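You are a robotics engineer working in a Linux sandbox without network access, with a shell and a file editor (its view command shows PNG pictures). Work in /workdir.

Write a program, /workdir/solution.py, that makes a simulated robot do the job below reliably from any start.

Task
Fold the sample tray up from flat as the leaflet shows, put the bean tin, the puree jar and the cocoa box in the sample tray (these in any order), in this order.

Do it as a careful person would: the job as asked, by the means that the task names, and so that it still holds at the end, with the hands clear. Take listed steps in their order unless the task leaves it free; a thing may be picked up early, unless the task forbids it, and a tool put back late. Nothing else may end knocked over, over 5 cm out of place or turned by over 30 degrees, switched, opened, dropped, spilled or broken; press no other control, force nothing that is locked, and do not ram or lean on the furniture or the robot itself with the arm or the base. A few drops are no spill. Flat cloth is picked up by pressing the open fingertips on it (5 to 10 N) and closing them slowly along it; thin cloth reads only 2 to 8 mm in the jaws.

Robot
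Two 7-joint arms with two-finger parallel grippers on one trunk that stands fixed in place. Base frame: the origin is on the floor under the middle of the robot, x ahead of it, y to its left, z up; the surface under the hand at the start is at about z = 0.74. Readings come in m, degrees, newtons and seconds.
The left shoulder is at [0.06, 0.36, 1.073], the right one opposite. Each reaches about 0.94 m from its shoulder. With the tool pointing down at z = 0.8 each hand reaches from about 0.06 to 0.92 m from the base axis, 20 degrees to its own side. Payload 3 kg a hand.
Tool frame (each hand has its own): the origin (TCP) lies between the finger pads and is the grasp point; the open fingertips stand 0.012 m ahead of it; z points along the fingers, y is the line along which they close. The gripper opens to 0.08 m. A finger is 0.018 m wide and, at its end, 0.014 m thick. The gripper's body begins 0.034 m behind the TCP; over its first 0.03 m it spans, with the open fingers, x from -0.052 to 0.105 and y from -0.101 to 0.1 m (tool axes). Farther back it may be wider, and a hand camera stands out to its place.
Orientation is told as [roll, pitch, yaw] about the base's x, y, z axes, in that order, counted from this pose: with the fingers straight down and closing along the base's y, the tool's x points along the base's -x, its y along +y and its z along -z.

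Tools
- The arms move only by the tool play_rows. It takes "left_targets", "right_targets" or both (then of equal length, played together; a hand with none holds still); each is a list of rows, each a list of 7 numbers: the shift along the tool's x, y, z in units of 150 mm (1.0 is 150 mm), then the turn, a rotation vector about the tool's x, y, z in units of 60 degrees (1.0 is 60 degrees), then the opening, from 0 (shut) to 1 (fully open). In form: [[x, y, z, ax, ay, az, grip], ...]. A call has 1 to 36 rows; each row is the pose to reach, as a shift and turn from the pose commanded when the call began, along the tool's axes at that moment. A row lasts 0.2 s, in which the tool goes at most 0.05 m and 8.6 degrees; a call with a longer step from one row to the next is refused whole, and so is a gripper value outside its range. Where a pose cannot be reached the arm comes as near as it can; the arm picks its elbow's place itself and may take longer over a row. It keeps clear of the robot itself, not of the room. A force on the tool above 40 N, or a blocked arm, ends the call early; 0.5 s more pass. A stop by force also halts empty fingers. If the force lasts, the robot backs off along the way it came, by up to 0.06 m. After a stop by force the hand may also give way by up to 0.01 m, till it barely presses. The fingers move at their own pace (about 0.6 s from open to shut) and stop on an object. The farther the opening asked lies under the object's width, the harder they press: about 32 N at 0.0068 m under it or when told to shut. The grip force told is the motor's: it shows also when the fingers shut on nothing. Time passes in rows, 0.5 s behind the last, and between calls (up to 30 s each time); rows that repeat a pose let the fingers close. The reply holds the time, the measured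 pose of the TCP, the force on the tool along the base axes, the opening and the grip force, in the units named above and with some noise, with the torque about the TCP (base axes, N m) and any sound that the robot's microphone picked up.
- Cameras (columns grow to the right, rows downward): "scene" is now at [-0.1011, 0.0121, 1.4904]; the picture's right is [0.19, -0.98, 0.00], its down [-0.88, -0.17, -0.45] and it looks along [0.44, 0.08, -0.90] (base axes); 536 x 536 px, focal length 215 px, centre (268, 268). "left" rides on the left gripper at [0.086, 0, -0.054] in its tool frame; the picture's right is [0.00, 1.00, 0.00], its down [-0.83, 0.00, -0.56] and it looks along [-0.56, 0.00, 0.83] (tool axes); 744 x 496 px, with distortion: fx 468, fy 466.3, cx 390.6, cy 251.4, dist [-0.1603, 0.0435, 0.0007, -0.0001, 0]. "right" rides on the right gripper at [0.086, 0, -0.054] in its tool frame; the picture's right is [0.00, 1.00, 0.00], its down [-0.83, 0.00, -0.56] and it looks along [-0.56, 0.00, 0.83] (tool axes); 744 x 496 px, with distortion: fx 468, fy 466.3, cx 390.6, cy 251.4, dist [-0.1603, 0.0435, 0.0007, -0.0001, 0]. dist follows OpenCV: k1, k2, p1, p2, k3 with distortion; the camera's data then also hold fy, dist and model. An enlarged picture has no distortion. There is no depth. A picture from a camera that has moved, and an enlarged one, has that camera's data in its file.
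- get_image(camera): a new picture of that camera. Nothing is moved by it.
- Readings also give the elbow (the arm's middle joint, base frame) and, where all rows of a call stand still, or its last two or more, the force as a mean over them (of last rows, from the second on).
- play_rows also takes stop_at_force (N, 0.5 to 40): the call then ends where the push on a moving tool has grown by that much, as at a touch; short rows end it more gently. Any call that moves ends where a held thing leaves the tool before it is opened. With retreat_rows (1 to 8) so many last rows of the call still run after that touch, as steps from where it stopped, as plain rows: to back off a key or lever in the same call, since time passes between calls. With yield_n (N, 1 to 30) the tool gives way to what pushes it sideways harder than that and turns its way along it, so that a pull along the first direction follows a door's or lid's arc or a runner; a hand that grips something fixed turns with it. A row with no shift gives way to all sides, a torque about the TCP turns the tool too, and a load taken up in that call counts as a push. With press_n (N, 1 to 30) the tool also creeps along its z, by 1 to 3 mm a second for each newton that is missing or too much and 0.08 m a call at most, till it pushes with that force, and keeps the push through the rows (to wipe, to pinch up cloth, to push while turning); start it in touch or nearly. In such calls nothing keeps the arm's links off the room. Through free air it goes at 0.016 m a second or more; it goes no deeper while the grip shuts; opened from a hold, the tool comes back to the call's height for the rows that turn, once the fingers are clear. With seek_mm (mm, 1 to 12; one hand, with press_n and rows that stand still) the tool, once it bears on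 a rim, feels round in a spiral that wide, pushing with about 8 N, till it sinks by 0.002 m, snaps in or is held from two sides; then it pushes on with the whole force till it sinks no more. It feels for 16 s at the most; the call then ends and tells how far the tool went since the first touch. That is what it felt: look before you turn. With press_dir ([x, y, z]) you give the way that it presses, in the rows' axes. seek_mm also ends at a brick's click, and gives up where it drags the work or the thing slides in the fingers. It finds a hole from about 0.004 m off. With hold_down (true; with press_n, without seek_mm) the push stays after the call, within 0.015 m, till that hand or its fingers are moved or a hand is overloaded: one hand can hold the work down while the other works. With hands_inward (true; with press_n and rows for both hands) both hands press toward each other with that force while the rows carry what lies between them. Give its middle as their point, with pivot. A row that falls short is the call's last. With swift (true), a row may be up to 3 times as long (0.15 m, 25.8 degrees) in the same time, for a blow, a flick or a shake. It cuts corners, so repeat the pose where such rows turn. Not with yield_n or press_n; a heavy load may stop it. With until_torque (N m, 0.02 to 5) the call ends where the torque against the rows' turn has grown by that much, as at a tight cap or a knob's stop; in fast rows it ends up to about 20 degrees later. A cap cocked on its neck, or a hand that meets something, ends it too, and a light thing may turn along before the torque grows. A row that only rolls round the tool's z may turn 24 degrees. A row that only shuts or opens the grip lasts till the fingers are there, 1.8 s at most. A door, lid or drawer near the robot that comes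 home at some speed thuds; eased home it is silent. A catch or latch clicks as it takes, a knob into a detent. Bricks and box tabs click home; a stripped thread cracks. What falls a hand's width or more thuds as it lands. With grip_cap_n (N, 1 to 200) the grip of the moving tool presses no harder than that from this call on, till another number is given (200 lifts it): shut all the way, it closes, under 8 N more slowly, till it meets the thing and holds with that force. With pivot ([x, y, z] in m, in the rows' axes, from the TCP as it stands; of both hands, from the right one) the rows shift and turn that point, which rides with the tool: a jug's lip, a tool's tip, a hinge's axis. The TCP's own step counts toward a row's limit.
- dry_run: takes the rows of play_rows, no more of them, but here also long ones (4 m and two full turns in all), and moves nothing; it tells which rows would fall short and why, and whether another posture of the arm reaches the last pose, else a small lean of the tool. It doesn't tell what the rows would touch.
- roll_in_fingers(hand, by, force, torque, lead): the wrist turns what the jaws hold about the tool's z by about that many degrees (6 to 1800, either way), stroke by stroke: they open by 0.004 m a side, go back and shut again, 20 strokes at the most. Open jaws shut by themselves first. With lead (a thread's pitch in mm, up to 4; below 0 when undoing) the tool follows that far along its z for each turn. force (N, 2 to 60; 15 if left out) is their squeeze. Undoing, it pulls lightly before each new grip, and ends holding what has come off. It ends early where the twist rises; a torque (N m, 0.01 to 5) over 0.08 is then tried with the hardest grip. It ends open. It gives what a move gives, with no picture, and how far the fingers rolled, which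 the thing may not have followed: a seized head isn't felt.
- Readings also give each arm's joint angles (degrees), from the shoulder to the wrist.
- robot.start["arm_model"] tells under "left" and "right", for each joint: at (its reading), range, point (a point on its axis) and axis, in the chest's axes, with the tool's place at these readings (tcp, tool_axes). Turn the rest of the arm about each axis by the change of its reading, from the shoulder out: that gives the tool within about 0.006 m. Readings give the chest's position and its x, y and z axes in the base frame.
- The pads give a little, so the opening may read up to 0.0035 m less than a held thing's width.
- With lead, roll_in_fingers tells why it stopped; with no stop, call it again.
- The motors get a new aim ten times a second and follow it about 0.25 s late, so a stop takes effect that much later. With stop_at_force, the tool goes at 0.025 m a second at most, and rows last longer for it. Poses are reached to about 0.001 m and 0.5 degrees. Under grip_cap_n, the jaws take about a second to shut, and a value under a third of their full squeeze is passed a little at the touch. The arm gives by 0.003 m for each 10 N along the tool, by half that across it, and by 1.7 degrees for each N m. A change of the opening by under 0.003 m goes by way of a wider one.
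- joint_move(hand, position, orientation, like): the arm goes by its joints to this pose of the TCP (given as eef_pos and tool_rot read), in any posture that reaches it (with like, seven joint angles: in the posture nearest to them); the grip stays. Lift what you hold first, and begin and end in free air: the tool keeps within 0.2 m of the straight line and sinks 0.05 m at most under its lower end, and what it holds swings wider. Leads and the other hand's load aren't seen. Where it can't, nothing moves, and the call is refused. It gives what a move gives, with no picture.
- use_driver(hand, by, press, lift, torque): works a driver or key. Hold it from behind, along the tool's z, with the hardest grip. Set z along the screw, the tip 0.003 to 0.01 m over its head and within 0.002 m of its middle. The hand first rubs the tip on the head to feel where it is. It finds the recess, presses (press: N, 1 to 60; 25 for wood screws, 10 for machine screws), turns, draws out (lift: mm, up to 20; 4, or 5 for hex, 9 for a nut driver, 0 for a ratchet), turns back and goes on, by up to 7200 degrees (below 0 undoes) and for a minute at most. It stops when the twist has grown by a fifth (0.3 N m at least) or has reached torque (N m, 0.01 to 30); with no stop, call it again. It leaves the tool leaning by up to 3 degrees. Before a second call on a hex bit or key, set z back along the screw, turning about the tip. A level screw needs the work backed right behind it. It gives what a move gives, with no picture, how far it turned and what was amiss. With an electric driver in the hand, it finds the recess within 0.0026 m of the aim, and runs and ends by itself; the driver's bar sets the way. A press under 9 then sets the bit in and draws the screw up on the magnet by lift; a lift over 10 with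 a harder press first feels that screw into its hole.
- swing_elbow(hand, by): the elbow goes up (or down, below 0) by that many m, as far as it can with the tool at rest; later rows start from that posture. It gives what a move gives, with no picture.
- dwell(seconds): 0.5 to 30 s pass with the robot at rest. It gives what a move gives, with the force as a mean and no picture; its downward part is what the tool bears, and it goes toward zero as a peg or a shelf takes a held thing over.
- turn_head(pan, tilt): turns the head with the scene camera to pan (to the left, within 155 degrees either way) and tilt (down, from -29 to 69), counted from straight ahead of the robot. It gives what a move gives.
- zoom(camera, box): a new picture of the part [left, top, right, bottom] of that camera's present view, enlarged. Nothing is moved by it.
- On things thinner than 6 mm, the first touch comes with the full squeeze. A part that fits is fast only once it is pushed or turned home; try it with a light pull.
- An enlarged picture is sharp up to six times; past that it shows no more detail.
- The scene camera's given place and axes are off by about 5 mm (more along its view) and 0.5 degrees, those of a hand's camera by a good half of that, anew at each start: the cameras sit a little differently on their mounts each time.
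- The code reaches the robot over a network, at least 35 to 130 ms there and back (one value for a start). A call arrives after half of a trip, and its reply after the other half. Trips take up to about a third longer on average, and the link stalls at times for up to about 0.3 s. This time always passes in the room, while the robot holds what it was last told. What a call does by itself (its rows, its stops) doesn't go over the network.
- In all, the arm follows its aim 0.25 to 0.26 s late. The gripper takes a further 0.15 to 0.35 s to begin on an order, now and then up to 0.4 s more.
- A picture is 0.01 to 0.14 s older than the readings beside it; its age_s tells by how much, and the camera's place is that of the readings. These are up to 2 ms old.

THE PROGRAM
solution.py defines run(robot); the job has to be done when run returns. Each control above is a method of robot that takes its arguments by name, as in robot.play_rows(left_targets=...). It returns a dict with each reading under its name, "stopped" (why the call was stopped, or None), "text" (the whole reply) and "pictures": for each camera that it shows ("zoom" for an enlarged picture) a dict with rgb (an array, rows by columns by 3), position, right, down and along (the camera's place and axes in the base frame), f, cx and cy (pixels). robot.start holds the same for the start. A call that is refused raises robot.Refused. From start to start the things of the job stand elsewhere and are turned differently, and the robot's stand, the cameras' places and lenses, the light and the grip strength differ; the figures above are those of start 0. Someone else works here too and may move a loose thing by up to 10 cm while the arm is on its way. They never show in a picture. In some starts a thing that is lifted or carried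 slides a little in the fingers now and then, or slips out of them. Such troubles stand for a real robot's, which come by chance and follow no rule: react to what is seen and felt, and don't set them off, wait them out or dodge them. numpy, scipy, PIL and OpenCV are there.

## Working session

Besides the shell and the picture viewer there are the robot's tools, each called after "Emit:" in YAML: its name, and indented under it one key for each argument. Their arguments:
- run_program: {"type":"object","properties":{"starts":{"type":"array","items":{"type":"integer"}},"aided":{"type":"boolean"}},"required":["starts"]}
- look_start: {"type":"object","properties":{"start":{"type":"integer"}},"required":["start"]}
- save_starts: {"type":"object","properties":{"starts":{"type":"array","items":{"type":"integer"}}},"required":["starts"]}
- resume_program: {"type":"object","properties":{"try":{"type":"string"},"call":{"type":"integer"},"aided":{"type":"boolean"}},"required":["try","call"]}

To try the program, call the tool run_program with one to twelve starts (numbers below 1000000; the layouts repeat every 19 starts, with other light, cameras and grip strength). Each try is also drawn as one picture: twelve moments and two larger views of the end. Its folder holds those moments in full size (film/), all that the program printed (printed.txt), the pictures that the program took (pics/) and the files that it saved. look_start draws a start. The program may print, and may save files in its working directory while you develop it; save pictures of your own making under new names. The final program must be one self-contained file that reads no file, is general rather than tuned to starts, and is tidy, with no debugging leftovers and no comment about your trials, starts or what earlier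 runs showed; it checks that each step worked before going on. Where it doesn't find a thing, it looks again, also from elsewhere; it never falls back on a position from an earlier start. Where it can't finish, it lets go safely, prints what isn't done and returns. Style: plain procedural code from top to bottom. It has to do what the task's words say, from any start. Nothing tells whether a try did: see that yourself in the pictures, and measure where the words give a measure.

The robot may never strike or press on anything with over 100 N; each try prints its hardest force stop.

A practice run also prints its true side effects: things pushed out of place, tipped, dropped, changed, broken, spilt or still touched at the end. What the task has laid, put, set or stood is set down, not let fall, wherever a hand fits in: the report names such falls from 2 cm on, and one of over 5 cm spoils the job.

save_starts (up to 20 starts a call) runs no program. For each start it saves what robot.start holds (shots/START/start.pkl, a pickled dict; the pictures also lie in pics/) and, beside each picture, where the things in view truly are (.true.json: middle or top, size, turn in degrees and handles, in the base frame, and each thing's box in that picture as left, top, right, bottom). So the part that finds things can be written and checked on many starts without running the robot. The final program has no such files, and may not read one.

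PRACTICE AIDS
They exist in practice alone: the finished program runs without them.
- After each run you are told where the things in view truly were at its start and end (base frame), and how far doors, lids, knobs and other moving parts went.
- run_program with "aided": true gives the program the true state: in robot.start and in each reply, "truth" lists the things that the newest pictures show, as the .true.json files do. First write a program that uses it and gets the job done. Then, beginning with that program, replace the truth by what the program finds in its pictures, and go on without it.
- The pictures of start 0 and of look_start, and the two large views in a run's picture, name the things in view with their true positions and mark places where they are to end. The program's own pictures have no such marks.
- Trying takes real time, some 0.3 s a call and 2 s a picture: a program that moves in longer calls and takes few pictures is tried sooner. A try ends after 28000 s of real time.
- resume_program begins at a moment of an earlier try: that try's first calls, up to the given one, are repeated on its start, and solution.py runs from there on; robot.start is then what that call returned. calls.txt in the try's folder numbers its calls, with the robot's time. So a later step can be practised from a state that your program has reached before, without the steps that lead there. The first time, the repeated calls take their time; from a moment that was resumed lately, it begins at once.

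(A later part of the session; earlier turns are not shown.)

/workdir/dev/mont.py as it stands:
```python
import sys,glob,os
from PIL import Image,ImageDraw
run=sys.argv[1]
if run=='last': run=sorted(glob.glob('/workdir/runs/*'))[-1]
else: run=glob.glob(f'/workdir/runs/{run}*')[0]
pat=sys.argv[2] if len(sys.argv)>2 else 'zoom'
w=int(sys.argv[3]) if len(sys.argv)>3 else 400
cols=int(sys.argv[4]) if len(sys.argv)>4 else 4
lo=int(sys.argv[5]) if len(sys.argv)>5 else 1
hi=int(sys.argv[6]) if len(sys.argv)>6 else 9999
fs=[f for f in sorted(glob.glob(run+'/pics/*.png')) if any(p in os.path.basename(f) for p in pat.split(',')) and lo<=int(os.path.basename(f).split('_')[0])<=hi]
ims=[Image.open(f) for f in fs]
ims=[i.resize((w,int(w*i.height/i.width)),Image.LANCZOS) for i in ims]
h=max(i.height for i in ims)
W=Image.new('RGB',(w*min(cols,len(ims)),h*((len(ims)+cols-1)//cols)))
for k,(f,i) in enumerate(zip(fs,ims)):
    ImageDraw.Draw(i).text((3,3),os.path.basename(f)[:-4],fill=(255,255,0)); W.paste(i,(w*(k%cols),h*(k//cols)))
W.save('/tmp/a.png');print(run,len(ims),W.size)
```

```bash
cd /workdir && cat src/a_head.py src/c_motion.py
```

```text
"""Fold the sample tray up from its flat blank, then put the tin, the jar and the box in it.

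Lengths are in mm and angles in degrees; heights count from the table top.
A frame is (x, y, yaw) on the table. The tray's frame has x across the tray, away from
the robot, and y along it. A hand's pose is (x, y, z, yaw, tilt, roll, grip), where
x, y, z is the point midway between the fingertips.
"""
from itertools import product
from types import SimpleNamespace

import cv2
import numpy as np
from scipy.spatial.transform import Rotation

TABLE_TOP = np.array([0.0, 0.0, 740.0])
FINGERS_DOWN = np.diag([-1.0, 1.0, -1.0])
TCP_TO_TIPS = np.array([0.0, 0.0, 12.0])
TIPS_TO_CAMERA = np.array([86.0, 0.0, -66.0])
FINGER = 14.0
SIDES = {"left": 1, "right": -1}
NEAR, FAR = -1, 1
ENDS = (-1, 1)
EARS = [(side, end) for end in ENDS for side in (FAR, NEAR)]
# The angle of every crease: the long walls, the ears, and each end's outer and inner wall.
FLAT = dict.fromkeys([NEAR, FAR, *EARS, *((wall, end) for wall in ("outer", "inner") for end in ENDS)], 0)

# The blank: creases and free edges, measured from its middle.
WALL_CREASE, WALL_HEIGHT = 66.0, 57.0
EAR_CREASE, END_CREASE, KNEE, FLAP_EDGE = 103.5, 106.0, 163.0, 223.0
# The middle of a finished end wall.
END_WALL = 103.7

# For each thing: its size and its place along the tray.
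THINGS = {
    "cocoa box": SimpleNamespace(length=52, width=36, height=46, place=0),
    "bean tin": SimpleNamespace(length=51, width=51, height=50, place=57),
    "puree jar": SimpleNamespace(length=46, width=46, height=49, place=-56),
}


class Trouble(Exception):
    """A step did not go as planned."""


# ---------------------------------------------------------------- geometry

def cos(angle):
    return np.cos(np.radians(angle))


def sin(angle):
    return np.sin(np.radians(angle))


def wrap(angle, period):
    return (angle + period / 2) % period - period / 2


def to_world(frame, points):
    """Points (x, y, ...) of a frame, in the robot's coordinates."""
    out = np.array(points, float)
    x, y = out[..., 0].copy(), out[..., 1].copy()
    out[..., 0] = frame[0] + cos(frame[2]) * x - sin(frame[2]) * y
    out[..., 1] = frame[1] + sin(frame[2]) * x + cos(frame[2]) * y
    return out


def to_frame(frame, points):
    out = np.array(points, float)
    out[..., :2] -= frame[:2]
    return to_world((0, 0, -frame[2]), out)


def rectangle(x0, x1, y0, y1, z):
    return np.array([(x0, y0, z), (x1, y0, z), (x1, y1, z), (x0, y1, z)], float)


def grid(xs, ys, z):
    x, y = np.meshgrid(xs, ys, indexing="ij")
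    return np.stack([x, y, np.full(x.shape, z)], -1).astype(float)


def distance_to_area(points, frame, x0, x1, y0, y1):
    """How far points lie from a rectangle given in a frame; below zero inside it."""
    local = to_frame(frame, points)
    dx = np.maximum(x0 - local[..., 0], local[..., 0] - x1)
    dy = np.maximum(y0 - local[..., 1], local[..., 1] - y1)
    return np.hypot(np.maximum(dx, 0), np.maximum(dy, 0)) + np.minimum(np.maximum(dx, dy), 0)


def wall_points(side, wall, up, y, inward=0.0):
    """Points of a long wall standing at an angle: up the wall, along it, and off its inner face."""
    up, y, inward = np.broadcast_arrays(up, y, inward)
    return np.stack([side * (WALL_CREASE + up * cos(wall) - inward * sin(wall)), y,
                     1.5 + up * sin(wall) + inward * cos(wall)], -1)


def ear_points(side, end, wall, ear, up, out):
    out = np.array(out, float)
    return wall_points(side, wall, up, end * (EAR_CREASE + out * cos(ear)), out * sin(ear))


def end_panels(end, folds):
    """An end's outer and inner wall; the last two corners of each are its outer edge."""
    outer, inner = folds["outer", end], folds["outer", end] + folds["inner", end]
    foot = np.array([0, end * END_CREASE, 1.5])
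    knee = foot + (KNEE - END_CREASE) * np.array([0, end * cos(outer), sin(outer)])
    edge = knee + (FLAP_EDGE - KNEE) * np.array([0, end * cos(inner), sin(inner)])
    across = np.array([[1, 0, 0], [-1, 0, 0]])
    return [np.vstack([foot + WALL_CREASE * across, knee - WALL_CREASE * across]),
            np.vstack([knee + 63 * across, edge - 60.5 * across])]


def tray_panels(folds):
    """The card's panels in the tray's frame, for the given state of its folds."""
    panels = [rectangle(-WALL_CREASE, WALL_CREASE, -END_CREASE, END_CREASE, 1.5)]
    for side in (NEAR, FAR):
        panels.append(wall_points(side, folds[side], [0, 0, WALL_HEIGHT, WALL_HEIGHT],
                                  EAR_CREASE * np.array([-1, 1, 1, -1])))
    for side, end in EARS:
        panels.append(ear_points(side, end, folds[side], folds[side, end],
                                 [1.5, 55, 52, 38, 1.5], [0, 0, 36.5, 61.5, 61.5]))
    return panels + [panel for end in ENDS for panel in end_panels(end, folds)]


def tray_lines(folds):
    """Points on the thin pale lines seen from above: the slots and the cut edges of standing panels."""
    open_ends = [end for end in ENDS if folds["outer", end] < 80]
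    lines = [grid(side * np.arange(22, 49, 2), [end * 100.3], 1.5)[:, 0] for side in (NEAR, FAR) for end in open_ends]
    out = np.arange(2, 61, 2)
    for end in ENDS:
        if 30 < folds["outer", end] + folds["inner", end] < 170:
            lines.append(np.linspace(*end_panels(end, folds)[1][2:], 60))
    for side in (NEAR, FAR):
        if folds[side] > 45:
            lines.append(wall_points(side, folds[side], WALL_HEIGHT, np.arange(-100, 101, 2)))
            lines += [ear_points(side, end, folds[side], folds[side, end],
                                 np.interp(out, [0, 36.5, 61.5], [55, 52, 38]), out) for end in open_ends]
    return np.vstack(lines)


# ---------------------------------------------------------------- moving the hands

TRAVEL_HEIGHT = 120
SHOULDERS = {hand: np.array([60.0, side * 360.0]) for hand, side in SIDES.items()}
PARKED = {hand: np.array([400, side * 520, 320, 0, 0, 0, 1.0]) for hand, side in SIDES.items()}
PARKED_JOINTS = {hand: [side * 25, -30, 0, 145, 0, 65, side * 25] for hand, side in SIDES.items()}
# With the fingers straight down, a hand works between these distances from its shoulder.
NEAREST, FARTHEST = 275, 780


def orientation(pose):
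    return Rotation.from_euler("xyz", pose[5:2:-1], degrees=True).as_matrix() @ FINGERS_DOWN


def pose_in(frame, x, y, z, yaw, grip, tilt=0, roll=0):
    return np.array([*to_world(frame, (x, y, z)), frame[2] + yaw, tilt, roll, grip])


def measured(bot, hand):
    """Where a hand's fingertips are, and its axes."""
    axes = Rotation.from_euler("xyz", bot.reading[hand + "_tool_rot"], degrees=True).as_matrix() @ FINGERS_DOWN
    return np.array(bot.reading[hand + "_eef_pos"]) * 1000 - TABLE_TOP + axes @ TCP_TO_TIPS, axes


def force(bot, hand):
    """The force on a hand, along the tray's axes."""
    return to_world((0, 0, -bot.tray[2]), bot.reading[hand + "_force"])


def finger_gap(bot, hand):
    return bot.reading[hand + "_finger_gap"] * 1000


def take_measured_pose(bot, hand):
    """After a stop the robot counts its rows from where the hand is."""
    tips, axes = measured(bot, hand)
    roll, tilt, yaw = bot.reading[hand + "_tool_rot"]
    aim = bot.aim[hand]
    bot.aim[hand] = np.array([*tips, aim[3] + wrap(yaw - aim[3], 360), tilt, roll, aim[6]])
    bot.origin[hand] = (tips - axes @ TCP_TO_TIPS, axes)


def shifted(bot, hand, dx=0.0, dy=0.0, dz=0.0, grip=None):
    """A hand's present aim, shifted along the tray's axes."""
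    pose = bot.aim[hand].copy()
    pose[:3] += to_world((0, 0, bot.tray[2]), (dx, dy, dz))
    pose[6] = pose[6] if grip is None else grip
    return pose


def note(bot, reply):
    bot.reading = reply
    bot.clicks += sum(line.count("click") for line in reply["text"].splitlines() if line.startswith("heard"))


def play(bot, paths, step=40.0, rest=1, **options):
    """Move hands together along lists of poses, by `step` a row at most.

    A straight descent may be given stop_at_force; the result tells whether a touch ended it.
    """
    rows = {hand: [bot.aim[hand]] for hand in paths}
    for poses in zip(*paths.values()):
        changes = {hand: pose - rows[hand][-1] for hand, pose in zip(paths, poses)}
        count = int(np.ceil(max(max(np.linalg.norm(c[:3]) / step, np.linalg.norm(c[3:6]) / 7.5, 1.0)
                                for c in changes.values()) - 1e-6))
        for hand, pose in zip(paths, poses):
            rows[hand] += [pose - changes[hand] * (1, 1, 1, 1, 1, 1, 0) * k / count for k in reversed(range(count))]
    rows = {hand: poses[1:] + poses[-1:] * rest for hand, poses in rows.items()}
    for first in range(0, len(next(iter(rows.values()))), 36):
        targets, origins = {}, {}
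        for hand in paths:
            start, start_axes = bot.origin[hand]
            targets[hand + "_targets"] = []
            for pose in rows[hand][first:first + 36]:
                axes = orientation(pose)
                origins[hand] = (pose[:3] - axes @ TCP_TO_TIPS, axes)
                shift = start_axes.T @ (origins[hand][0] - start) / 150
                turn = np.degrees(Rotation.from_matrix(start_axes.T @ axes).as_rotvec()) / 60
                targets[hand + "_targets"].append([*shift.tolist(), *turn.tolist(), float(pose[6])])
        note(bot, bot.robot.play_rows(**targets, **options))
        for hand in paths:
            bot.aim[hand], bot.origin[hand] = rows[hand][first:first + 36][-1], origins[hand]
        stopped, short = bot.reading["stopped"], "out of reach" in bot.reading["text"]
        if stopped and "as much as was asked" in stopped:
            for hand in paths:
                bot.aim[hand][2] = measured(bot, hand)[0][2]
                bot.origin[hand] = (bot.aim[hand][:3] - origins[hand][1] @ TCP_TO_TIPS, origins[hand][1])
            return True
        if stopped or short:
            for hand in paths:
                take_measured_pose(bot, hand)
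            raise Trouble(stopped or "a pose is out of reach")
    return False


def insist(bot, paths, *pace, **options):
    """Play a short move, and once more if it is stopped on the way."""
    try:
        play(bot, paths, *pace, **options)
    except Trouble:
        play(bot, paths, *pace, **options)


def detour(hand, start, goal):
    """A pose on the way from start to goal that keeps the hand far enough from its shoulder."""
    way = np.linspace(start, goal, 13)[2:-2]
    distances = np.linalg.norm(way[:, :2] - SHOULDERS[hand], axis=1)
    pose, distance = way[distances.argmin()], distances.min()
    if distance < NEAREST + 10:
        pose[:2] = SHOULDERS[hand] + (pose[:2] - SHOULDERS[hand]) * (NEAREST + 35) / distance
    pose[6] = goal[6]
    return pose


def travel(bot, goals):
    """Bring hands to poses by way of a height that clears the tray and the things, and keep the elbows up."""
    paths = {}
    for hand, goal in goals.items():
        up, over = bot.aim[hand].copy(), goal.copy()
        up[2], over[2] = max(up[2], TRAVEL_HEIGHT), max(over[2], TRAVEL_HEIGHT)
        paths[hand] = [up, detour(hand, up, over), over]
    play(bot, paths, rest=0)
    for hand in goals:
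        if abs(bot.reading[hand + "_joint angles"][2]) > 25:
            note(bot, bot.robot.swing_elbow(hand=hand, by=0.2))
            take_measured_pose(bot, hand)
    play(bot, {hand: [goal] for hand, goal in goals.items()}, rest=3)
    for hand in goals:
        if np.linalg.norm(measured(bot, hand)[0] - bot.aim[hand][:3]) > 3:
            take_measured_pose(bot, hand)
            play(bot, {hand: [goals[hand]]})


def park(bot):
    """Both hands high and to the sides, and the elbows over the shoulders, out of the head camera's way."""
    goals = {hand: pose for hand, pose in PARKED.items() if np.linalg.norm(pose - bot.aim[hand]) > 10}
    if goals:
        travel(bot, goals)
    for hand in SIDES:
        if abs(bot.reading[hand + "_joint angles"][2]) > 25:
            place = (PARKED[hand][:3] - FINGERS_DOWN @ TCP_TO_TIPS + TABLE_TOP) / 1000
            try:
                note(bot, bot.robot.joint_move(hand=hand, position=place.tolist(), orientation=[0, 0, 0],
                                               like=PARKED_JOINTS[hand]))
                take_measured_pose(bot, hand)
            except bot.robot.Refused:
                print(f"The {hand} elbow stays where it is.")


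def touch_down(bot, hand, step=0.6):
    """Lower a hand from a few mm above the table until its fingertips touch."""
    for _ in range(3):
        try:
            if play(bot, {hand: [shifted(bot, hand, dz=-bot.aim[hand][2] - 8)]}, step, 0, stop_at_force=3):
                if measured(bot, hand)[0][2] < 4:
                    return
            else:
                break
        except Trouble:
            play(bot, {hand: [shifted(bot, hand, dz=3)]}, rest=4)
    raise Trouble("the fingertips did not find the table")


def bear_down(bot, hand, newtons, dx=0.0):
    """Press a hand down on what it touches, and draw it across the tray, until this hand moves again."""
    shift = bot.origin[hand][1].T @ to_world((0, 0, bot.tray[2]), (dx, 0, 0)) / 150
    rows = [[*(shift * min(k / 5, 1)).tolist(), 0, 0, 0, float(bot.aim[hand][6])] for k in range(1, 9)]
    note(bot, bot.robot.play_rows(**{hand + "_targets": rows}, press_n=newtons, hold_down=True))
    take_measured_pose(bot, hand)
    if bot.reading["stopped"] or force(bot, hand)[2] < 0.4 * newtons:
        raise Trouble("the card is not held down")


def look(bot, camera, box=None):
    """A new picture from a camera, or an enlarged part of its view."""
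    if box is None:
        view = prepare(bot.robot.get_image(camera=camera)["pictures"][camera])
    else:
        view = prepare(bot.robot.zoom(camera=camera, box=box)["pictures"]["zoom"])
    if camera == "scene":
        view.position[:2] -= bot.head_error
    else:
        view.position -= measured(bot, camera)[1] @ bot.camera_error[camera]
    return view
```

```bash
cd /workdir && sed -n 1,330p src/d_job.py
```

```text
# ---------------------------------------------------------------- looking over the table

def neighbours(bot, name):
    return [frame for other, frame in {**bot.things, **bot.packed}.items() if other != name]


def find_thing(bot, name, views, region):
    """A thing's frame within a region of the table, or None. One that has slipped may lie on its side."""
    frame = best_sighting(FINDERS[name], views, region)
    if frame is not None or name not in bot.slipped:
        return frame
    region = region & (to_frame(bot.table.edge, grid(PLAN_XS, PLAN_YS, 0))[..., 0] < bot.table.depth)
    for other in neighbours(bot, name):
        region = region & ~around(other, 38)
    return best_sighting(find_fallen, views, region)


def survey(bot):
    """Find the tray, the table and the things with the head camera, from other angles if need be."""
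    park(bot)
    tray, bot.things = None, {}
    missing = [name for name in THINGS if name not in bot.packed]
    for pan, tilt in ((0, 50), (15, 58), (-15, 58)):
        if (pan, tilt) != bot.head:
            note(bot, bot.robot.turn_head(pan=pan, tilt=tilt))
            bot.head = (pan, tilt)
        wide = look(bot, "scene")
        tray = find_tray(wide, bot.folds) if tray is None else tray
        if tray is None:
            continue
        bot.table = bot.table or find_table(wide, tray)
        views = []
        for y in (400, 0, -400):
            middle = project(wide, to_world(bot.table.edge, (230, y, 0)))
            box = np.clip([*(middle - 85), *(middle + 85)], 0, min(wide.teal.shape) - 1).astype(int)
            views.append(look(bot, "scene", box.tolist()))
        for name in sorted(missing, key=lambda name: name in bot.slipped):
            regions = [bot.table.top]
            if name in bot.missed:
                # A place where the hand has looked for a thing in vain is the last choice.
                regions.append(bot.table.top & ~around(bot.missed[name], 80))
            for region in regions:
                frame = find_thing(bot, name, views, region)
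                if frame is not None:
                    bot.things[name] = frame
        missing = [name for name in missing if name not in bot.things]
        if not missing:
            break
    if tray is None:
        raise Trouble("the tray is not found")
    # A place measured from close by is the better one for as long as the head camera agrees with it.
    if (abs(tray - bot.tray) > (12, 12, 3)).any():
        bot.tray = tray
    return tray


def look_down(bot, hand, turn=0):
    """A picture of the tray from above, with the other hand out of the way."""
    pose = pose_in(bot.tray + (0, 0, turn), -50, 15, 310, 0, 1, tilt=25)
    pose[:3] -= orientation(pose) @ TIPS_TO_CAMERA
    travel(bot, {**PARKED, hand: pose})
    return look(bot, hand)


def calibrate(bot):
    """Find how far the hands' cameras sit off their given places. True if all views of the flat blank agree on it."""
    rows, places = [], []
    for hand, turn in product(SIDES, (-50, 0, 50)):
        places.append(seeming_place(look_down(bot, hand, turn), bot.tray))
        axes = measured(bot, hand)[1]
        rows.append(np.hstack([np.eye(3)[:, :2]] + [axes * (other == hand) for other in SIDES]))
    # The unknowns are the blank's x and y, and each camera's error along its hand's axes.
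    rows, places = np.vstack(rows), np.hstack(places)
    values = np.linalg.lstsq(rows, places, rcond=None)[0]
    if abs(rows @ values - places).max() > 2.5:
        return False
    for hand, error in zip(SIDES, values[2:].reshape(2, 3)):
        bot.camera_error[hand] += error
    bot.tray = np.array([*values[:2], bot.tray[2]])
    return True


def inspect(bot):
    """Measure the tray's place and the angles of its loose creases from above, with the left hand's camera."""
    for _ in range(3):
        view = look_down(bot, "left")
        fit = fit_tray(view, bot.tray, bot.folds, bot.loose, close=True)
        if fit is None:
            survey(bot)
            continue
        moved = np.linalg.norm(fit[0][:2] - bot.tray[:2])
        bot.tray, bot.folds = fit
        if moved < 40:
            return view
    raise Trouble("the tray is not recognised from above")


# ---------------------------------------------------------------- moving the things

GRASP_HEIGHT = 20
GRIP = 25


def hand_for(frame):
    return "left" if frame[1] > 0 else "right"


def lean_for(frame):
    """How far a hand has to lean, back or forward, to reach a place."""
    distance = np.linalg.norm(frame[:2] - SHOULDERS[hand_for(frame)])
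    return 20 if distance < NEAREST else -15 if distance > FARTHEST else 0


def is_round(bot, name):
    """Whether a thing can be gripped from any side."""
    return THINGS[name].length == THINGS[name].width and name not in bot.slipped


def grasp_yaw(bot, name):
    """The hand's yaw that leaves the fingers and the palm the most room."""
    frame = bot.things[name]
    yaws = np.arange(-90, 91, 15) if is_round(bot, name) else wrap(frame[2] + np.array([0, 90]), 180)
    if lean_for(frame):
        outward = frame[:2] - SHOULDERS[hand_for(frame)]
        yaws = yaws[abs(yaws - np.degrees(np.arctan2(outward[1], outward[0]))) <= 45]

    def room(yaw):
        hand = (frame[0], frame[1], yaw)
        body = to_world(hand, [(24, 100), (24, -100), (-24, 100), (-24, -100), (65, 0), (-105, 30), (-105, -30)])
        gaps = [35, distance_to_area(body, bot.table.edge, bot.table.depth + 15, 2000, *bot.table.leaflet).min()]
        gaps += [distance_to_area(other[:2], hand, -9, 9, -54, 54) - 30 for other in neighbours(bot, name)]
        if bot.folds[NEAR] > 20:
            fingers = to_world(hand, [(0, 47), (0, -47)])
            gaps.append(abs(distance_to_area(fingers, bot.tray, -68, 68, -105, 105)).min() - 12)
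        return min(gaps) - 0.02 * abs(yaw)

    return max(yaws, key=room)


def grasp(bot, name, hand):
    """Close a hand on a thing, after a last look at it from just above."""
    bot.missed[name] = bot.things[name]
    # Glare may hide a thing from one viewpoint.
    for dx, dy, height in ((0, 0, 160), (40, 0, 200), (0, -70 * SIDES[hand], 180), (0, 0, 140), (40, 0, 200)):
        frame, yaw = bot.things[name], grasp_yaw(bot, name)
        above = to_world((frame[0], frame[1], yaw), (dx, 0, height)) + (0, dy, 0)
        travel(bot, {hand: np.array([*above, yaw, lean_for(frame), 0, 1])})
        seen = find_thing(bot, name, [look(bot, hand)], bot.table.top & around(frame, 160))
        if seen is not None:
            bot.things[name] = seen
            if np.linalg.norm(seen[:2] - frame[:2]) < 25:
                break
    else:
        raise Trouble(f"the {name} is not below the hand")
    del bot.missed[name]
    if not is_round(bot, name):
        yaw += wrap(seen[2] - yaw, 90)
    lean = bot.aim[hand][4]
    play(bot, {hand: [pose_in((seen[0], seen[1], yaw), -12 * sin(lean), 0, 75, 0, 1, lean)]})
    if play(bot, {hand: [shifted(bot, hand, dz=GRASP_HEIGHT - 75)]}, 5, stop_at_force=6):
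        raise Trouble(f"the fingers met something beside the {name}")
    play(bot, {hand: [shifted(bot, hand, grip=0)]}, rest=7, grip_cap_n=GRIP)
    if not THINGS[name].width - 8 < finger_gap(bot, hand) < THINGS[name].length + 5:
        play(bot, {hand: [shifted(bot, hand, grip=1)]}, rest=4)
        raise Trouble(f"the {name} is not in the fingers")


def lower(bot, hand):
    """Lower what a hand holds until it stands. True if that is at about the height of the table."""
    fast = GRASP_HEIGHT + 12 - bot.aim[hand][2]
    if fast > -1 or not play(bot, {hand: [shifted(bot, hand, dz=fast)]}, 4, 0, stop_at_force=5):
        play(bot, {hand: [shifted(bot, hand, dz=GRASP_HEIGHT - 4 - bot.aim[hand][2])]}, 1.2, stop_at_force=3.5)
    return bot.aim[hand][2] < GRASP_HEIGHT + 28


def carry(bot, name, hand, goal):
    """Take a held thing to a frame, just above the table while the way is clear, and lower it there."""
    width = finger_gap(bot, hand)
    low = shifted(bot, hand, dz=max(GRASP_HEIGHT + 10 - bot.aim[hand][2], 0))
    way = np.linspace(low, [goal[0], goal[1], low[2], goal[2], low[4], 0, 0], 40)
    clear = np.linalg.norm(way[:, :2] - SHOULDERS[hand], axis=1) > NEAREST - 3 * abs(low[4])
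    for other in neighbours(bot, name):
        clear &= np.linalg.norm(way[:, :2] - other[:2], axis=1) > 82
    if bot.folds[NEAR] > 20:
        length = END_CREASE if all(bot.folds["outer", end] == 90 for end in ENDS) else KNEE
        clear &= distance_to_area(way, bot.tray, -85, 85, -length, length) > 60
    path = [low, way[-1]]
    if not clear.all():
        foot = way[max(clear.argmin() - 1, 0)]
        up, over = foot.copy(), way[-1].copy()
        up[2] = over[2] = GRASP_HEIGHT + 78
        path = [low, foot, up, detour(hand, up, over), over]
    for part in (path[:2], path[2:]):
        if part:
            play(bot, {hand: part}, 20, 1)
        if finger_gap(bot, hand) < width - 12:
            raise Trouble(f"the {name} has slipped from the fingers")
    if not lower(bot, hand):
        raise Trouble(f"something is in the way under the {name}")


def move_thing(bot, name, hand, goal):
    """Set a held thing down at a frame; if that fails, set it down where it came from."""
    start = bot.aim[hand][[0, 1, 3]]
    try:
        carry(bot, name, hand, goal)
    except Trouble:
        if finger_gap(bot, hand) > 20:
            carry(bot, name, hand, start)
        else:
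            bot.slipped.add(name)
            bot.last_dropped = name
        raise
    finally:
        let_go(bot)


def let_go(bot):
    """Open the hands and draw them up from what they hold: card, or a thing, which is lowered first."""
    # The hand that holds the tray down is the last to leave it.
    for hand in sorted(SIDES, key=lambda hand: force(bot, hand)[2]):
        gap, height, grip = finger_gap(bot, hand), bot.aim[hand][2], bot.aim[hand][6]
        if grip == 0 and gap > 20:
            if height > GRASP_HEIGHT + 28:
                lower(bot, hand)
            opening = min((gap + 18) / 80, 1)
        elif grip < 1 and 8 < height < 65:
            # Off the table, card may be caught between fingers that read as shut.
            opening = 1 if gap > 0.7 else 0.15
        else:
            continue
        play(bot, {hand: [shifted(bot, hand, grip=opening)]}, rest=5, grip_cap_n=GRIP)
        play(bot, {hand: [shifted(bot, hand, dz=65)]}, 15, 0)


def work_room(points, frames):
    """How far points are from where the blank and the hands will be, as the blank passes through frames."""
    gaps = []
    for a, b in zip(frames, frames[1:]):
        gaps += [distance_to_area(points, a + (b - a) * t, -123, 123, -225, 225) for t in np.linspace(0, 1, 9)]
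        gaps.append(distance_to_area(points, b, -250, 250, -89, -41))
    gaps.append(distance_to_area(points, frames[-1], -24, 24, -350, 350))
    return np.min(gaps, axis=0)


def put_aside(bot, name, frames):
    """Stand a thing on the nearest bare spot that the folding leaves alone."""
    hand = hand_for(bot.things[name])
    spots = grid(PLAN_XS, PLAN_YS, 0)[::5, ::5, :2]
    free = cv2.distanceTransform(bot.table.bare.astype(np.uint8), cv2.DIST_L2, 3)[::5, ::5] * PLAN_STEP > 40
    free &= (work_room(spots, frames) > 68) & (to_frame(bot.table.edge, spots)[..., 0] < bot.table.depth - 70)
    free &= (to_frame(bot.table.edge, spots)[..., 0] > 60) & (spots[..., 1] * SIDES[hand] > 100)
    reach = np.linalg.norm(spots - SHOULDERS[hand], axis=2)
    free &= (reach > NEAREST + 35) & (reach < FARTHEST - 50)
    for other in neighbours(bot, name):
        free &= np.linalg.norm(spots - other[:2], axis=2) > 100
    if not free.any():
        raise Trouble(f"there is no room to stand the {name} aside")
    spot = min(spots[free], key=lambda point: np.linalg.norm(point - bot.things[name][:2]))
    grasp(bot, name, hand)
    move_thing(bot, name, hand, (*spot, bot.aim[hand][3]))


def make_room(bot, spots=()):
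    """Look over the table and stand aside whatever the blank or the hands would run into."""
    for _ in range(8):
        survey(bot)
        frames = [bot.tray, *(spots or [bot.tray])]
        room = {name: work_room(frame[:2], frames) for name, frame in bot.things.items()}
        name = min(room, key=room.get, default=None)
        if name is None or room[name] > 45:
            return
        try:
            put_aside(bot, name, frames)
        except Trouble as trouble:
            print(f"Standing the {name} aside: {trouble}.")
            let_go(bot)
    raise Trouble("the things could not be cleared from the work area")


# ---------------------------------------------------------------- folding

def folding_spots(table):
    """Where the blank should lie for the near wall, for the far wall, and for the ears and ends.

    The finger needs table under it at the near wall, and the palm room before the leaflet at the
    far one; at the ends the hands must not come too close to their shoulders.
    """
    near = np.clip(table.depth - 290, 165, 200)
    far = np.clip(table.depth - 265, 95, near)
    ends = max(far, min(table.depth - 215, 440 - table.edge[0]))
    return [np.array([*to_world(table.edge, (depth, 0)), table.edge[2]]) for depth in (near, far, ends)]


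def slide(bot, goal):
    """Slide the flat blank over the table under the fingertips of both hands."""
    start = bot.tray
    travel(bot, {hand: pose_in(start, 0, side * 112, 7, 0, 1) for hand, side in SIDES.items()})
    for hand in SIDES:
        touch_down(bot, hand, 1.0)
    places = {hand: to_frame(start, bot.aim[hand][:3])[:2] for hand in SIDES}
    length = np.linalg.norm(goal[:2] - start[:2]) + 2 * abs(goal[2] - start[2])
    for share in [0, 0, *np.linspace(0, 1.03, int(length / 15) + 2)]:
        heights = {hand: bot.aim[hand][2] - np.clip((9 - force(bot, hand)[2]) / 5, -1.5, 1.5) for hand in SIDES}
        frame = start + (goal - start) * share
        play(bot, {hand: [pose_in(frame, *places[hand], heights[hand], 0, 1)] for hand in SIDES}, 1.3, 2)
    play(bot, {hand: [shifted(bot, hand, dz=30)] for hand in SIDES}, 10, 0)


def drag(bot, goal):
    """Draw the blank over the table by its standing near wall."""
    inspect(bot)
    x = -WALL_CREASE - 38 * cos(bot.folds[NEAR])
    travel(bot, {"left": PARKED["left"], "right": pose_in(bot.tray, x, 0, 70, 90, 0.6)})
    if play(bot, {"right": [shifted(bot, "right", dz=-44)]}, 5, stop_at_force=5):
        raise Trouble("the fingers met something beside the near wall")
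    play(bot, {"right": [shifted(bot, "right", grip=0)]}, rest=7, grip_cap_n=GRIP)
    if finger_gap(bot, "right") < 0.7:
        raise Trouble("the near wall is not in the fingers")
    play(bot, {"right": [shifted(bot, "right", dz=1.5), pose_in(goal, x, 0, 27.5, 90, 0)]}, 5, 2)
    play(bot, {"right": [shifted(bot, "right", grip=0.6)]}, rest=4)
    play(bot, {"right": [shifted(bot, "right", dz=50)]}, 15, 0)


def bring_blank(bot, spots):
    """Bring the blank to the first of the spots, with the way to all of them cleared."""
    for _ in range(6):
        make_room(bot, spots)
        dx, dy, turn = abs(bot.tray - spots[0])
        if dx < 12 and dy < 30 and turn < 4:
```

```bash
cd /workdir && sed -n 330,735p src/d_job.py
```

```text
        if dx < 12 and dy < 30 and turn < 4:
            return
        try:
            (drag if bot.folds[NEAR] > 70 else slide)(bot, spots[0])
        except Trouble as trouble:
            print(f"Moving the blank: {trouble}.")
            let_go(bot)
    raise Trouble("the blank could not be slid to a free spot")


def end_pose(bot, hand, y, z, grip):
    """A pose on the tray's axis at a hand's own end, with the fingers closing along the tray."""
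    return pose_in(bot.tray, 0, SIDES[hand] * y, z, 0, grip)


def over_walls(bot, hand):
    """Where a hand waits with its palm just over the tops of both long walls."""
    return pose_in(bot.tray, 0, SIDES[hand] * 68, 22, -90 * SIDES[hand], 0)


def hold_tray(bot, hand):
    """Hold the tray down: with the fingertips on the flat card, or with the palm on both long walls."""
    if bot.aim[hand][6] == 1:
        touch_down(bot, hand, 1.0)
        bear_down(bot, hand, 22)
        return
    if not play(bot, {hand: [shifted(bot, hand, dz=5 - bot.aim[hand][2])]}, 1.0, 0, stop_at_force=3):
        raise Trouble("the palm did not find the long walls")
    # The palm takes the walls' tops along as the arm gives. It is steered to leave both equally upright,
    # since a wall that leans out lifts its ears into the way of the end walls.
    goal = to_frame(bot.tray, measured(bot, hand)[0])[0] + 0.4 * (bot.folds[FAR] - bot.folds[NEAR])
    for give in (2.5, 0):
        miss = goal - to_frame(bot.tray, measured(bot, hand)[0])[0]
        if give or abs(miss) > 0.8:
            bear_down(bot, hand, 22, miss - give)


def finger_back(bot, hand, inward):
    """In the tray's frame, the lower edge of the shut fingers' side that faces inward."""
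    tips, axes = measured(bot, hand)
    lead = np.sign(axes[:, 1] @ to_world((0, 0, bot.tray[2]), inward))
    return to_frame(bot.tray, tips + lead * FINGER * axes[:, 1])


def meet_edge(bot, hand, inward, ground):
    """Creep along the table until the fingers bear on the card's edge."""
    for _ in range(45):
        height = finger_back(bot, hand, inward)[2] - ground
        on_card = height > 1 and force(bot, hand)[2] > 3
        dx, dy, _ = inward * (0.6 * (height < 1) - 1.5 * on_card)
        dz = 0.3 * (force(bot, hand)[2] > 1.5) - 0.4 * (height > 0.6)
        play(bot, {hand: [shifted(bot, hand, dx, dy, dz)]}, rest=2)
        push = -force(bot, hand) @ inward - 0.8 * max(force(bot, hand)[2], 0)
        if push > 3.6 and finger_back(bot, hand, inward)[2] < ground + 0.8:
            return
    raise Trouble("the fingers did not meet the card's edge")


def lift_panel(bot, hand, holder, inward, edge):
    """From just off a flat panel's edge, pin the tray and push the edge up until the panel stands upright."""
    touch_down(bot, hand)
    ground = finger_back(bot, hand, inward)[2]
    play(bot, {hand: [shifted(bot, hand, dz=1.5)]}, rest=3)
    hold_tray(bot, holder)
    spare = -finger_back(bot, hand, inward) @ inward - edge - 5
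    play(bot, {hand: [shifted(bot, hand, *inward * spare)]}, 2, 0)
    meet_edge(bot, hand, inward, ground)
    error = np.clip(finger_back(bot, hand, inward) @ inward + edge, -5, 5)
    bot.tray = np.array([*to_world(bot.tray, inward[:2] * error), bot.tray[2]])
    path = []
    for angle in (*np.arange(1, 10, 1.5), *np.arange(11, 84, 3)):
        # The shrinking radius takes the fingers under the panel.
        radius = np.interp(angle, [0, 15, 45, 60, 75, 90], [57, 55, 53.5, 51, 47, 45])
        path.append(shifted(bot, hand, *inward[:2] * (57 - radius * cos(angle)), radius * sin(angle)))
    play(bot, {hand: path}, rest=2)


def crease_long_wall(bot, side, peak):
    """While the left hand pins the base, the right lifts a long wall and bends it well past upright."""
    def finger(x, z):
        return pose_in(bot.tray, side * (x + FINGER), -65, z, 90, 0)

    def arc(start, stop):
        return [finger(67 + 45 * cos(angle), 1 + 45 * sin(angle)) for angle in np.linspace(start, stop, 12)]

    edge, flat = WALL_CREASE + WALL_HEIGHT, bot.folds[side] < 25
    travel(bot, {"left": end_pose(bot, "left", 108, 7, 1), "right": finger(edge + 11, 6 if flat else 12)})
    if side not in bot.loose:
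        bot.loose.append(side)
    if flat:
        lift_panel(bot, "right", "left", np.array([-side, 0, 0]), edge)
    else:
        hold_tray(bot, "left")
        play(bot, {"right": arc(20, 85)}, 6, 0)
    play(bot, {"right": arc(90, peak)}, rest=0)
    note(bot, bot.robot.dwell(seconds=12))
    play(bot, {"right": arc(peak, 65)}, rest=0)


def next_peak(bot, crease):
    """How far to bend a crease: farther than last time if it has sprung back too far since."""
    if crease not in bot.peaks:
        bot.peaks[crease] = 151 if crease in (NEAR, FAR) else 149
    elif bot.folds[crease] > 55:
        bot.peaks[crease] = min(bot.peaks[crease] + 88 - bot.folds[crease], 163)
    return bot.peaks[crease]


def raise_long_wall(bot, side):
    """One go at a long wall. True if it then stands."""
    bring_blank(bot, folding_spots(bot.table)[side == FAR:])
    inspect(bot)
    if bot.folds[side] < 80:
        crease_long_wall(bot, side, next_peak(bot, side))
        inspect(bot)
    return bot.folds[side] >= 80


def crease_ear(bot, hand, side, peak):
    """Push an ear round its crease with the shut fingers, well past square."""
    end = SIDES[hand]

    def finger(angle, z=36):
        radius = np.interp(angle, [40, 85], [48, 40])
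        x = WALL_CREASE + 0.5 - radius * sin(angle) + cos(angle) + FINGER * np.clip(5 * cos(angle), -1, 1)
        y = EAR_CREASE + radius * cos(angle) + sin(angle) + 9 * np.clip(5 * sin(angle), -1, 1)
        return pose_in(bot.tray, side * x, end * y, z, -90 * end, 0)

    travel(bot, {hand: finger(-26, 68)})
    if play(bot, {hand: [finger(-26)]}, 4, 0, stop_at_force=5):
        raise Trouble("the fingers came down on an ear")
    if (side, end) not in bot.loose:
        bot.loose.append((side, end))
    play(bot, {hand: [finger(angle) for angle in np.linspace(-26, peak, 35)]}, 8, 0)
    note(bot, bot.robot.dwell(seconds=12))
    play(bot, {hand: [finger(angle) for angle in np.linspace(peak, 70, 10)] + [finger(70, 85)]}, 25, 0)


def fold_ears(bot, hand, holder):
    """One go at the two ears at a hand's end. True if both then stay square."""
    end = SIDES[hand]
    ears = [(FAR, end), (NEAR, end)]
    make_room(bot)
    inspect(bot)
    if any(bot.folds[ear] < 81 for ear in ears):
        waiting = pose_in(bot.tray, 0, end * 170, TRAVEL_HEIGHT, -90 * end, 0)
        travel(bot, {holder: over_walls(bot, holder), hand: waiting})
        hold_tray(bot, holder)
        for ear in ears:
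            if bot.folds[ear] < 81:
                crease_ear(bot, hand, ear[0], next_peak(bot, ear))
        inspect(bot)
    return all(bot.folds[ear] >= 81 for ear in ears)


def back_at(bot, hand, y, z, grip=0.0, roll=0.0):
    """A pose at a hand's own end, leaning outward by `roll`, with the tip of the inner finger's back at y, z."""
    end, offset = SIDES[hand], FINGER + 40 * grip
    return pose_in(bot.tray, 0, end * (y + offset * cos(roll)), z - offset * sin(roll), 0, grip, roll=-end * roll)


def pad_at(bot, hand, y, z, grip, roll):
    """The same, with the tip of the outer finger's pad at y, z."""
    offset = FINGER + 80 * grip
    return back_at(bot, hand, y - offset * cos(roll), z + offset * sin(roll), grip, roll)


def raise_fresh_end(bot, hand, holder, slope):
    """Lift an end's inner wall and push on it until the outer wall has risen enough for a finger to get under it."""
    first = back_at(bot, hand, FLAP_EDGE + 11, 6 if slope < 25 else 12)
    travel(bot, {holder: over_walls(bot, holder), hand: first})
    if slope < 25:
        lift_panel(bot, hand, holder, np.array([0, -SIDES[hand], 0]), FLAP_EDGE)
    else:
        hold_tray(bot, holder)
        play(bot, {hand: [back_at(bot, hand, 166 + 45 * cos(a), 45 * sin(a)) for a in range(20, 81, 5)]}, 5, 0)
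    # The finger leans away before it slides down, or its back would wedge on the wall's edge.
    path = [back_at(bot, hand, 176, 47, 0, 22), back_at(bot, hand, 174, 32, 0, 22)]
    for angle in range(25, 101, 3):
        radius, roll = np.interp(angle, [75, 100], [71, 75]), np.interp(angle, [25, 90], [22, 40])
        grip = np.interp(angle, [25, 70], [0, 0.9])
        path.append(back_at(bot, hand, END_CREASE + radius * cos(angle), 1.5 + radius * sin(angle), grip, roll))
    play(bot, {hand: path}, 4, 0)
    scoop = np.linspace((160, 20, 0.9), (120, 38, 0.5), 12)
    play(bot, {hand: [pad_at(bot, hand, y, z, grip, 40) for y, z, grip in scoop]}, rest=0)


def raise_bent_end(bot, hand, holder):
    """An inner wall that has been bent before is too limp to pull the outer one up; the outer finger does that."""
    travel(bot, {holder: over_walls(bot, holder), hand: pad_at(bot, hand, 215, 62, 1, 40)})
    hold_tray(bot, holder)
    if bot.folds["outer", SIDES[hand]] < 70:
        way = [(174, 13), (160, 13), (145, 24), (128, 37), (107, 42)]
        play(bot, {hand: [pad_at(bot, hand, y, z, 1, 40) for y, z in way]}, 4, 10)
        play(bot, {hand: [pad_at(bot, hand, y, z, 1, 40) for y, z in ((150, 50), (215, 90))]}, 8, 0)
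    play(bot, {hand: [pad_at(bot, hand, 235, 36, 0.5, 40)]}, 10, 3)
    play(bot, {hand: [pad_at(bot, hand, 120, 38, 0.5, 40)]}, 3, 0)


def roll_end(bot, hand, holder):
    """Stand an end's outer wall against the ears and roll the inner wall over them, between the fingers."""
    slope = bot.folds["outer", SIDES[hand]] + bot.folds["inner", SIDES[hand]]
    if slope < 85:
        raise_fresh_end(bot, hand, holder, slope)
    else:
        raise_bent_end(bot, hand, holder)
    play(bot, {hand: [pad_at(bot, hand, 108, 38, 0.5, 35), pad_at(bot, hand, 108, 22, 0.5, 20)]}, 3, 0)
    closing = zip((109, 110, 111, 112), (0.45, 0.39, 0.31, 0.22), (15, 10, 5, 0))
    play(bot, {hand: [pad_at(bot, hand, y, 22, grip, roll) for y, grip, roll in closing]}, rest=0)


def pinch_end(bot, hand):
    """Squeeze the end wall's leaves together, and correct the tray's place by where they are felt."""
    insist(bot, {hand: [end_pose(bot, hand, END_WALL, 22, 0.2)]}, 4, 3)
    for newtons in (10, 20, 35):
        insist(bot, {hand: [end_pose(bot, hand, END_WALL, 22, 0)]}, rest=8, grip_cap_n=newtons)
        if finger_gap(bot, hand) < 6.8:
            break
    if not 4 < finger_gap(bot, hand) < 16:
        raise Trouble("the end wall is not folded between the fingers")
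    for _ in range(4):
        push = force(bot, hand)[1] - SIDES[hand] * 1.0
        if abs(push) < 1.5:
            return
        bot.tray = np.array([*to_world(bot.tray, (0, np.clip(push / 2.5, -3, 3))), bot.tray[2]])
        insist(bot, {hand: [end_pose(bot, hand, END_WALL, 22, 0)]}, 1, 4)


def press_tabs(bot, hand):
    """Hold the end wall's leaves so that the tabs stand over the slots, and press its top down with the palm."""
    for gap, lean in ((4.2, 2), (5, 2), (3.5, 1), (5.6, 3), (4.2, 4), (6.2, 2)):
        pinch_end(bot, hand)
        # The fingers just lay the inner wall against the ears: a hard grip or lean would take up the palm's push.
        y, z, grip = END_WALL, 14.5, gap / 80
        insist(bot, {hand: [end_pose(bot, hand, y - 1, 22, 0.13), end_pose(bot, hand, y - 1, 16.5, 0.13)]}, 2, 3)
        insist(bot, {hand: [end_pose(bot, hand, y, 16.5, grip)]}, rest=8, grip_cap_n=12)
        for _ in range(12):
            if bot.clicks >= 2:
                break
            insist(bot, {hand: [end_pose(bot, hand, y, z, grip)]}, 0.5, 2)
            _, outward, upward = force(bot, hand) * (1, SIDES[hand], 1)
            y += np.clip((outward - lean) / 8, -0.4, 0.8)
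            z -= np.clip((31 - upward) / 7, -1, 1.8)
        insist(bot, {hand: [end_pose(bot, hand, y, measured(bot, hand)[0][2] + 0.5, grip)]}, 2, 2)
        if bot.clicks >= 2:
            return


def close_end(bot, hand, holder):
    """One go at the double wall at a hand's end. True if it then stands by itself, locked by its tabs."""
    end = SIDES[hand]
    outer, inner = ("outer", end), ("inner", end)
    if outer in bot.loose:
        make_room(bot)
        inspect(bot)
    elif fold_ears(bot, hand, holder):
        bot.loose = [crease for crease in bot.loose if crease not in ((NEAR, end), (FAR, end))] + [outer, inner]
    else:
        return False
    if bot.folds[outer] < 78:
        bot.clicks = 0
    if bot.clicks < 2:
        roll_end(bot, hand, holder)
        press_tabs(bot, hand)
        let_go(bot)
        inspect(bot)
    if bot.folds[outer] < 78:
        return False
    bot.loose = bot.loose[:-2]
    bot.folds.update({outer: 90, inner: 180, (NEAR, end): 90, (FAR, end): 90})
    return True


# ---------------------------------------------------------------- packing

def look_inside(bot):
    """Note where things stand in the tray."""
    view = inspect(bot)
    inside = distance_to_area(grid(PLAN_XS, PLAN_YS, 0), bot.tray, -60, 60, -96, 96) < 0
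    bot.packed = {}
    for name in sorted(THINGS, key=lambda name: name in bot.slipped):
        frame = find_thing(bot, name, [view], inside)
        if frame is not None:
            bot.packed[name] = frame


def footprint(name, frame):
    """Points at the middle and round the rim of a thing."""
    thing, angles = THINGS[name], np.arange(0, 360, 22.5)
    rim = np.stack([cos(angles), sin(angles)], -1)
    if thing.length != thing.width:
        rim /= abs(rim).max(axis=1, keepdims=True)
    return to_world(frame, np.vstack([rim, [0, 0]]) * (thing.width / 2, thing.length / 2))


def free_place(bot, name, hand):
    """A frame in the tray for a held thing: near its usual place, with room for it and for the fingers."""
    thing = THINGS[name]
    gripped = finger_gap(bot, hand) / 2
    across, fingers = (thing.length + thing.width) / 2 - gripped, gripped + 9 + FINGER
    taken = [to_frame(bot.tray, footprint(other, frame)) for other, frame in bot.packed.items()]
    usual_turn = 0 if across > gripped + 8 else -90 * SIDES[hand]

    def score(place):
        corners = to_world(place, [(across, gripped), (-across, gripped), (9, fingers), (-9, fingers),
                                   (across, -gripped), (-across, -gripped), (9, -fingers), (-9, -fingers)])
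        gaps = [7, ((63, 98) - abs(corners)).min()]
        for points in taken:
            gaps.append(distance_to_area(points, place, -across, across, -gripped, gripped).min())
            gaps.append(distance_to_area(points, place, -9, 9, -fingers, fingers).min())
        return min(gaps) - 0.03 * np.hypot(place[0], place[1] - thing.place) - (place[2] != usual_turn)

    x, y, turn = max(((x, y, turn) for x in range(-36, 37, 6) for y in range(-72, 73, 3)
                      for turn in (0, -90 * SIDES[hand])), key=score)
    return (*to_world(bot.tray, (x, y)), bot.tray[2] + turn)


def pack(bot, name):
    """One go at standing a thing in the tray. True if it is then seen there."""
    look_inside(bot)
    if name not in bot.packed:
        survey(bot)
    elif name == bot.last_dropped:
        # It has only fallen in, so it is taken up again and set down properly.
        bot.things, bot.last_dropped = {name: bot.packed.pop(name)}, None
    else:
        return True
    if name not in bot.things:
        raise Trouble(f"the {name} is not found")
    hand = hand_for(bot.things[name])
    if lean_for(bot.things[name]):
        put_aside(bot, name, [bot.tray, bot.tray])
        return False
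    grasp(bot, name, hand)
    move_thing(bot, name, hand, free_place(bot, name, hand))
    look_inside(bot)
    return name in bot.packed


# ---------------------------------------------------------------- the job

def keep_trying(bot, words, step, *arguments):
    """Repeat a step until it has worked, letting go after each mishap. False if it never does."""
    for _ in range(9):
        try:
            let_go(bot)
            if step(bot, *arguments):
                return True
        except (Trouble, bot.robot.Refused) as trouble:
            print(f"Trying to {words}: {trouble}.")
    print(f"Could not {words}.")
    return False


def get_bearings(bot):
    """Bring the blank in front of the robot, and correct all three cameras by it."""
    survey(bot)
    for _ in range(3):
        bring_blank(bot, folding_spots(bot.table))
        afar = survey(bot)
        inspect(bot)
        if calibrate(bot):
            break
    error = afar[:2] - bot.tray[:2]
    if 4 < np.linalg.norm(error) < 30:
        bot.head_error, bot.table = bot.head_error + error, None
        survey(bot)
    return True


def centre_blank(bot):
    bring_blank(bot, folding_spots(bot.table)[2:])
    return True


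def clear_hands(bot):
    park(bot)
    return True


def fold_tray(bot):
    return (keep_trying(bot, "bring the blank to a free spot", get_bearings)
            and keep_trying(bot, "raise the near long wall", raise_long_wall, NEAR)
            and keep_trying(bot, "raise the far long wall", raise_long_wall, FAR)
            and keep_trying(bot, "bring the blank within reach of both hands", centre_blank)
            and keep_trying(bot, "fold the right ears", fold_ears, "right", "left")
            and keep_trying(bot, "fold the left ears", fold_ears, "left", "right")
            and keep_trying(bot, "lock the right end wall", close_end, "right", "left")
            and keep_trying(bot, "lock the left end wall", close_end, "left", "right"))


def run(robot):
    bot = SimpleNamespace(robot=robot, reading=robot.start, aim={}, origin={}, clicks=0, head=None, table=None,
                          tray=np.zeros(3), folds=dict(FLAT), loose=[], peaks={},
                          head_error=np.zeros(2), camera_error={hand: np.zeros(3) for hand in SIDES},
                          things={}, missed={}, packed={}, slipped=set(), last_dropped=None)
    for hand in SIDES:
        bot.aim[hand] = np.array([0, 0, 0, 0, 0, 0, 1.0])
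        take_measured_pose(bot, hand)
    folded = fold_tray(bot)
    if folded:
        for name in THINGS:
            keep_trying(bot, f"put the {name} in the tray", pack, name)
    keep_trying(bot, "clear the hands", clear_hands)
    undone = ["folding the tray"] * (not folded) + [f"packing the {name}" for name in THINGS if name not in bot.packed]
    print(f"Not done: {', '.join(undone)}." if undone else "The tray is folded, and all three things stand in it.")
```

```bash
cd /workdir && python3 dev/mont.py 070_start2020 left,right 480 4 750 866
```

```text
/workdir/runs/070_start2020 13 (1920, 1280)
```

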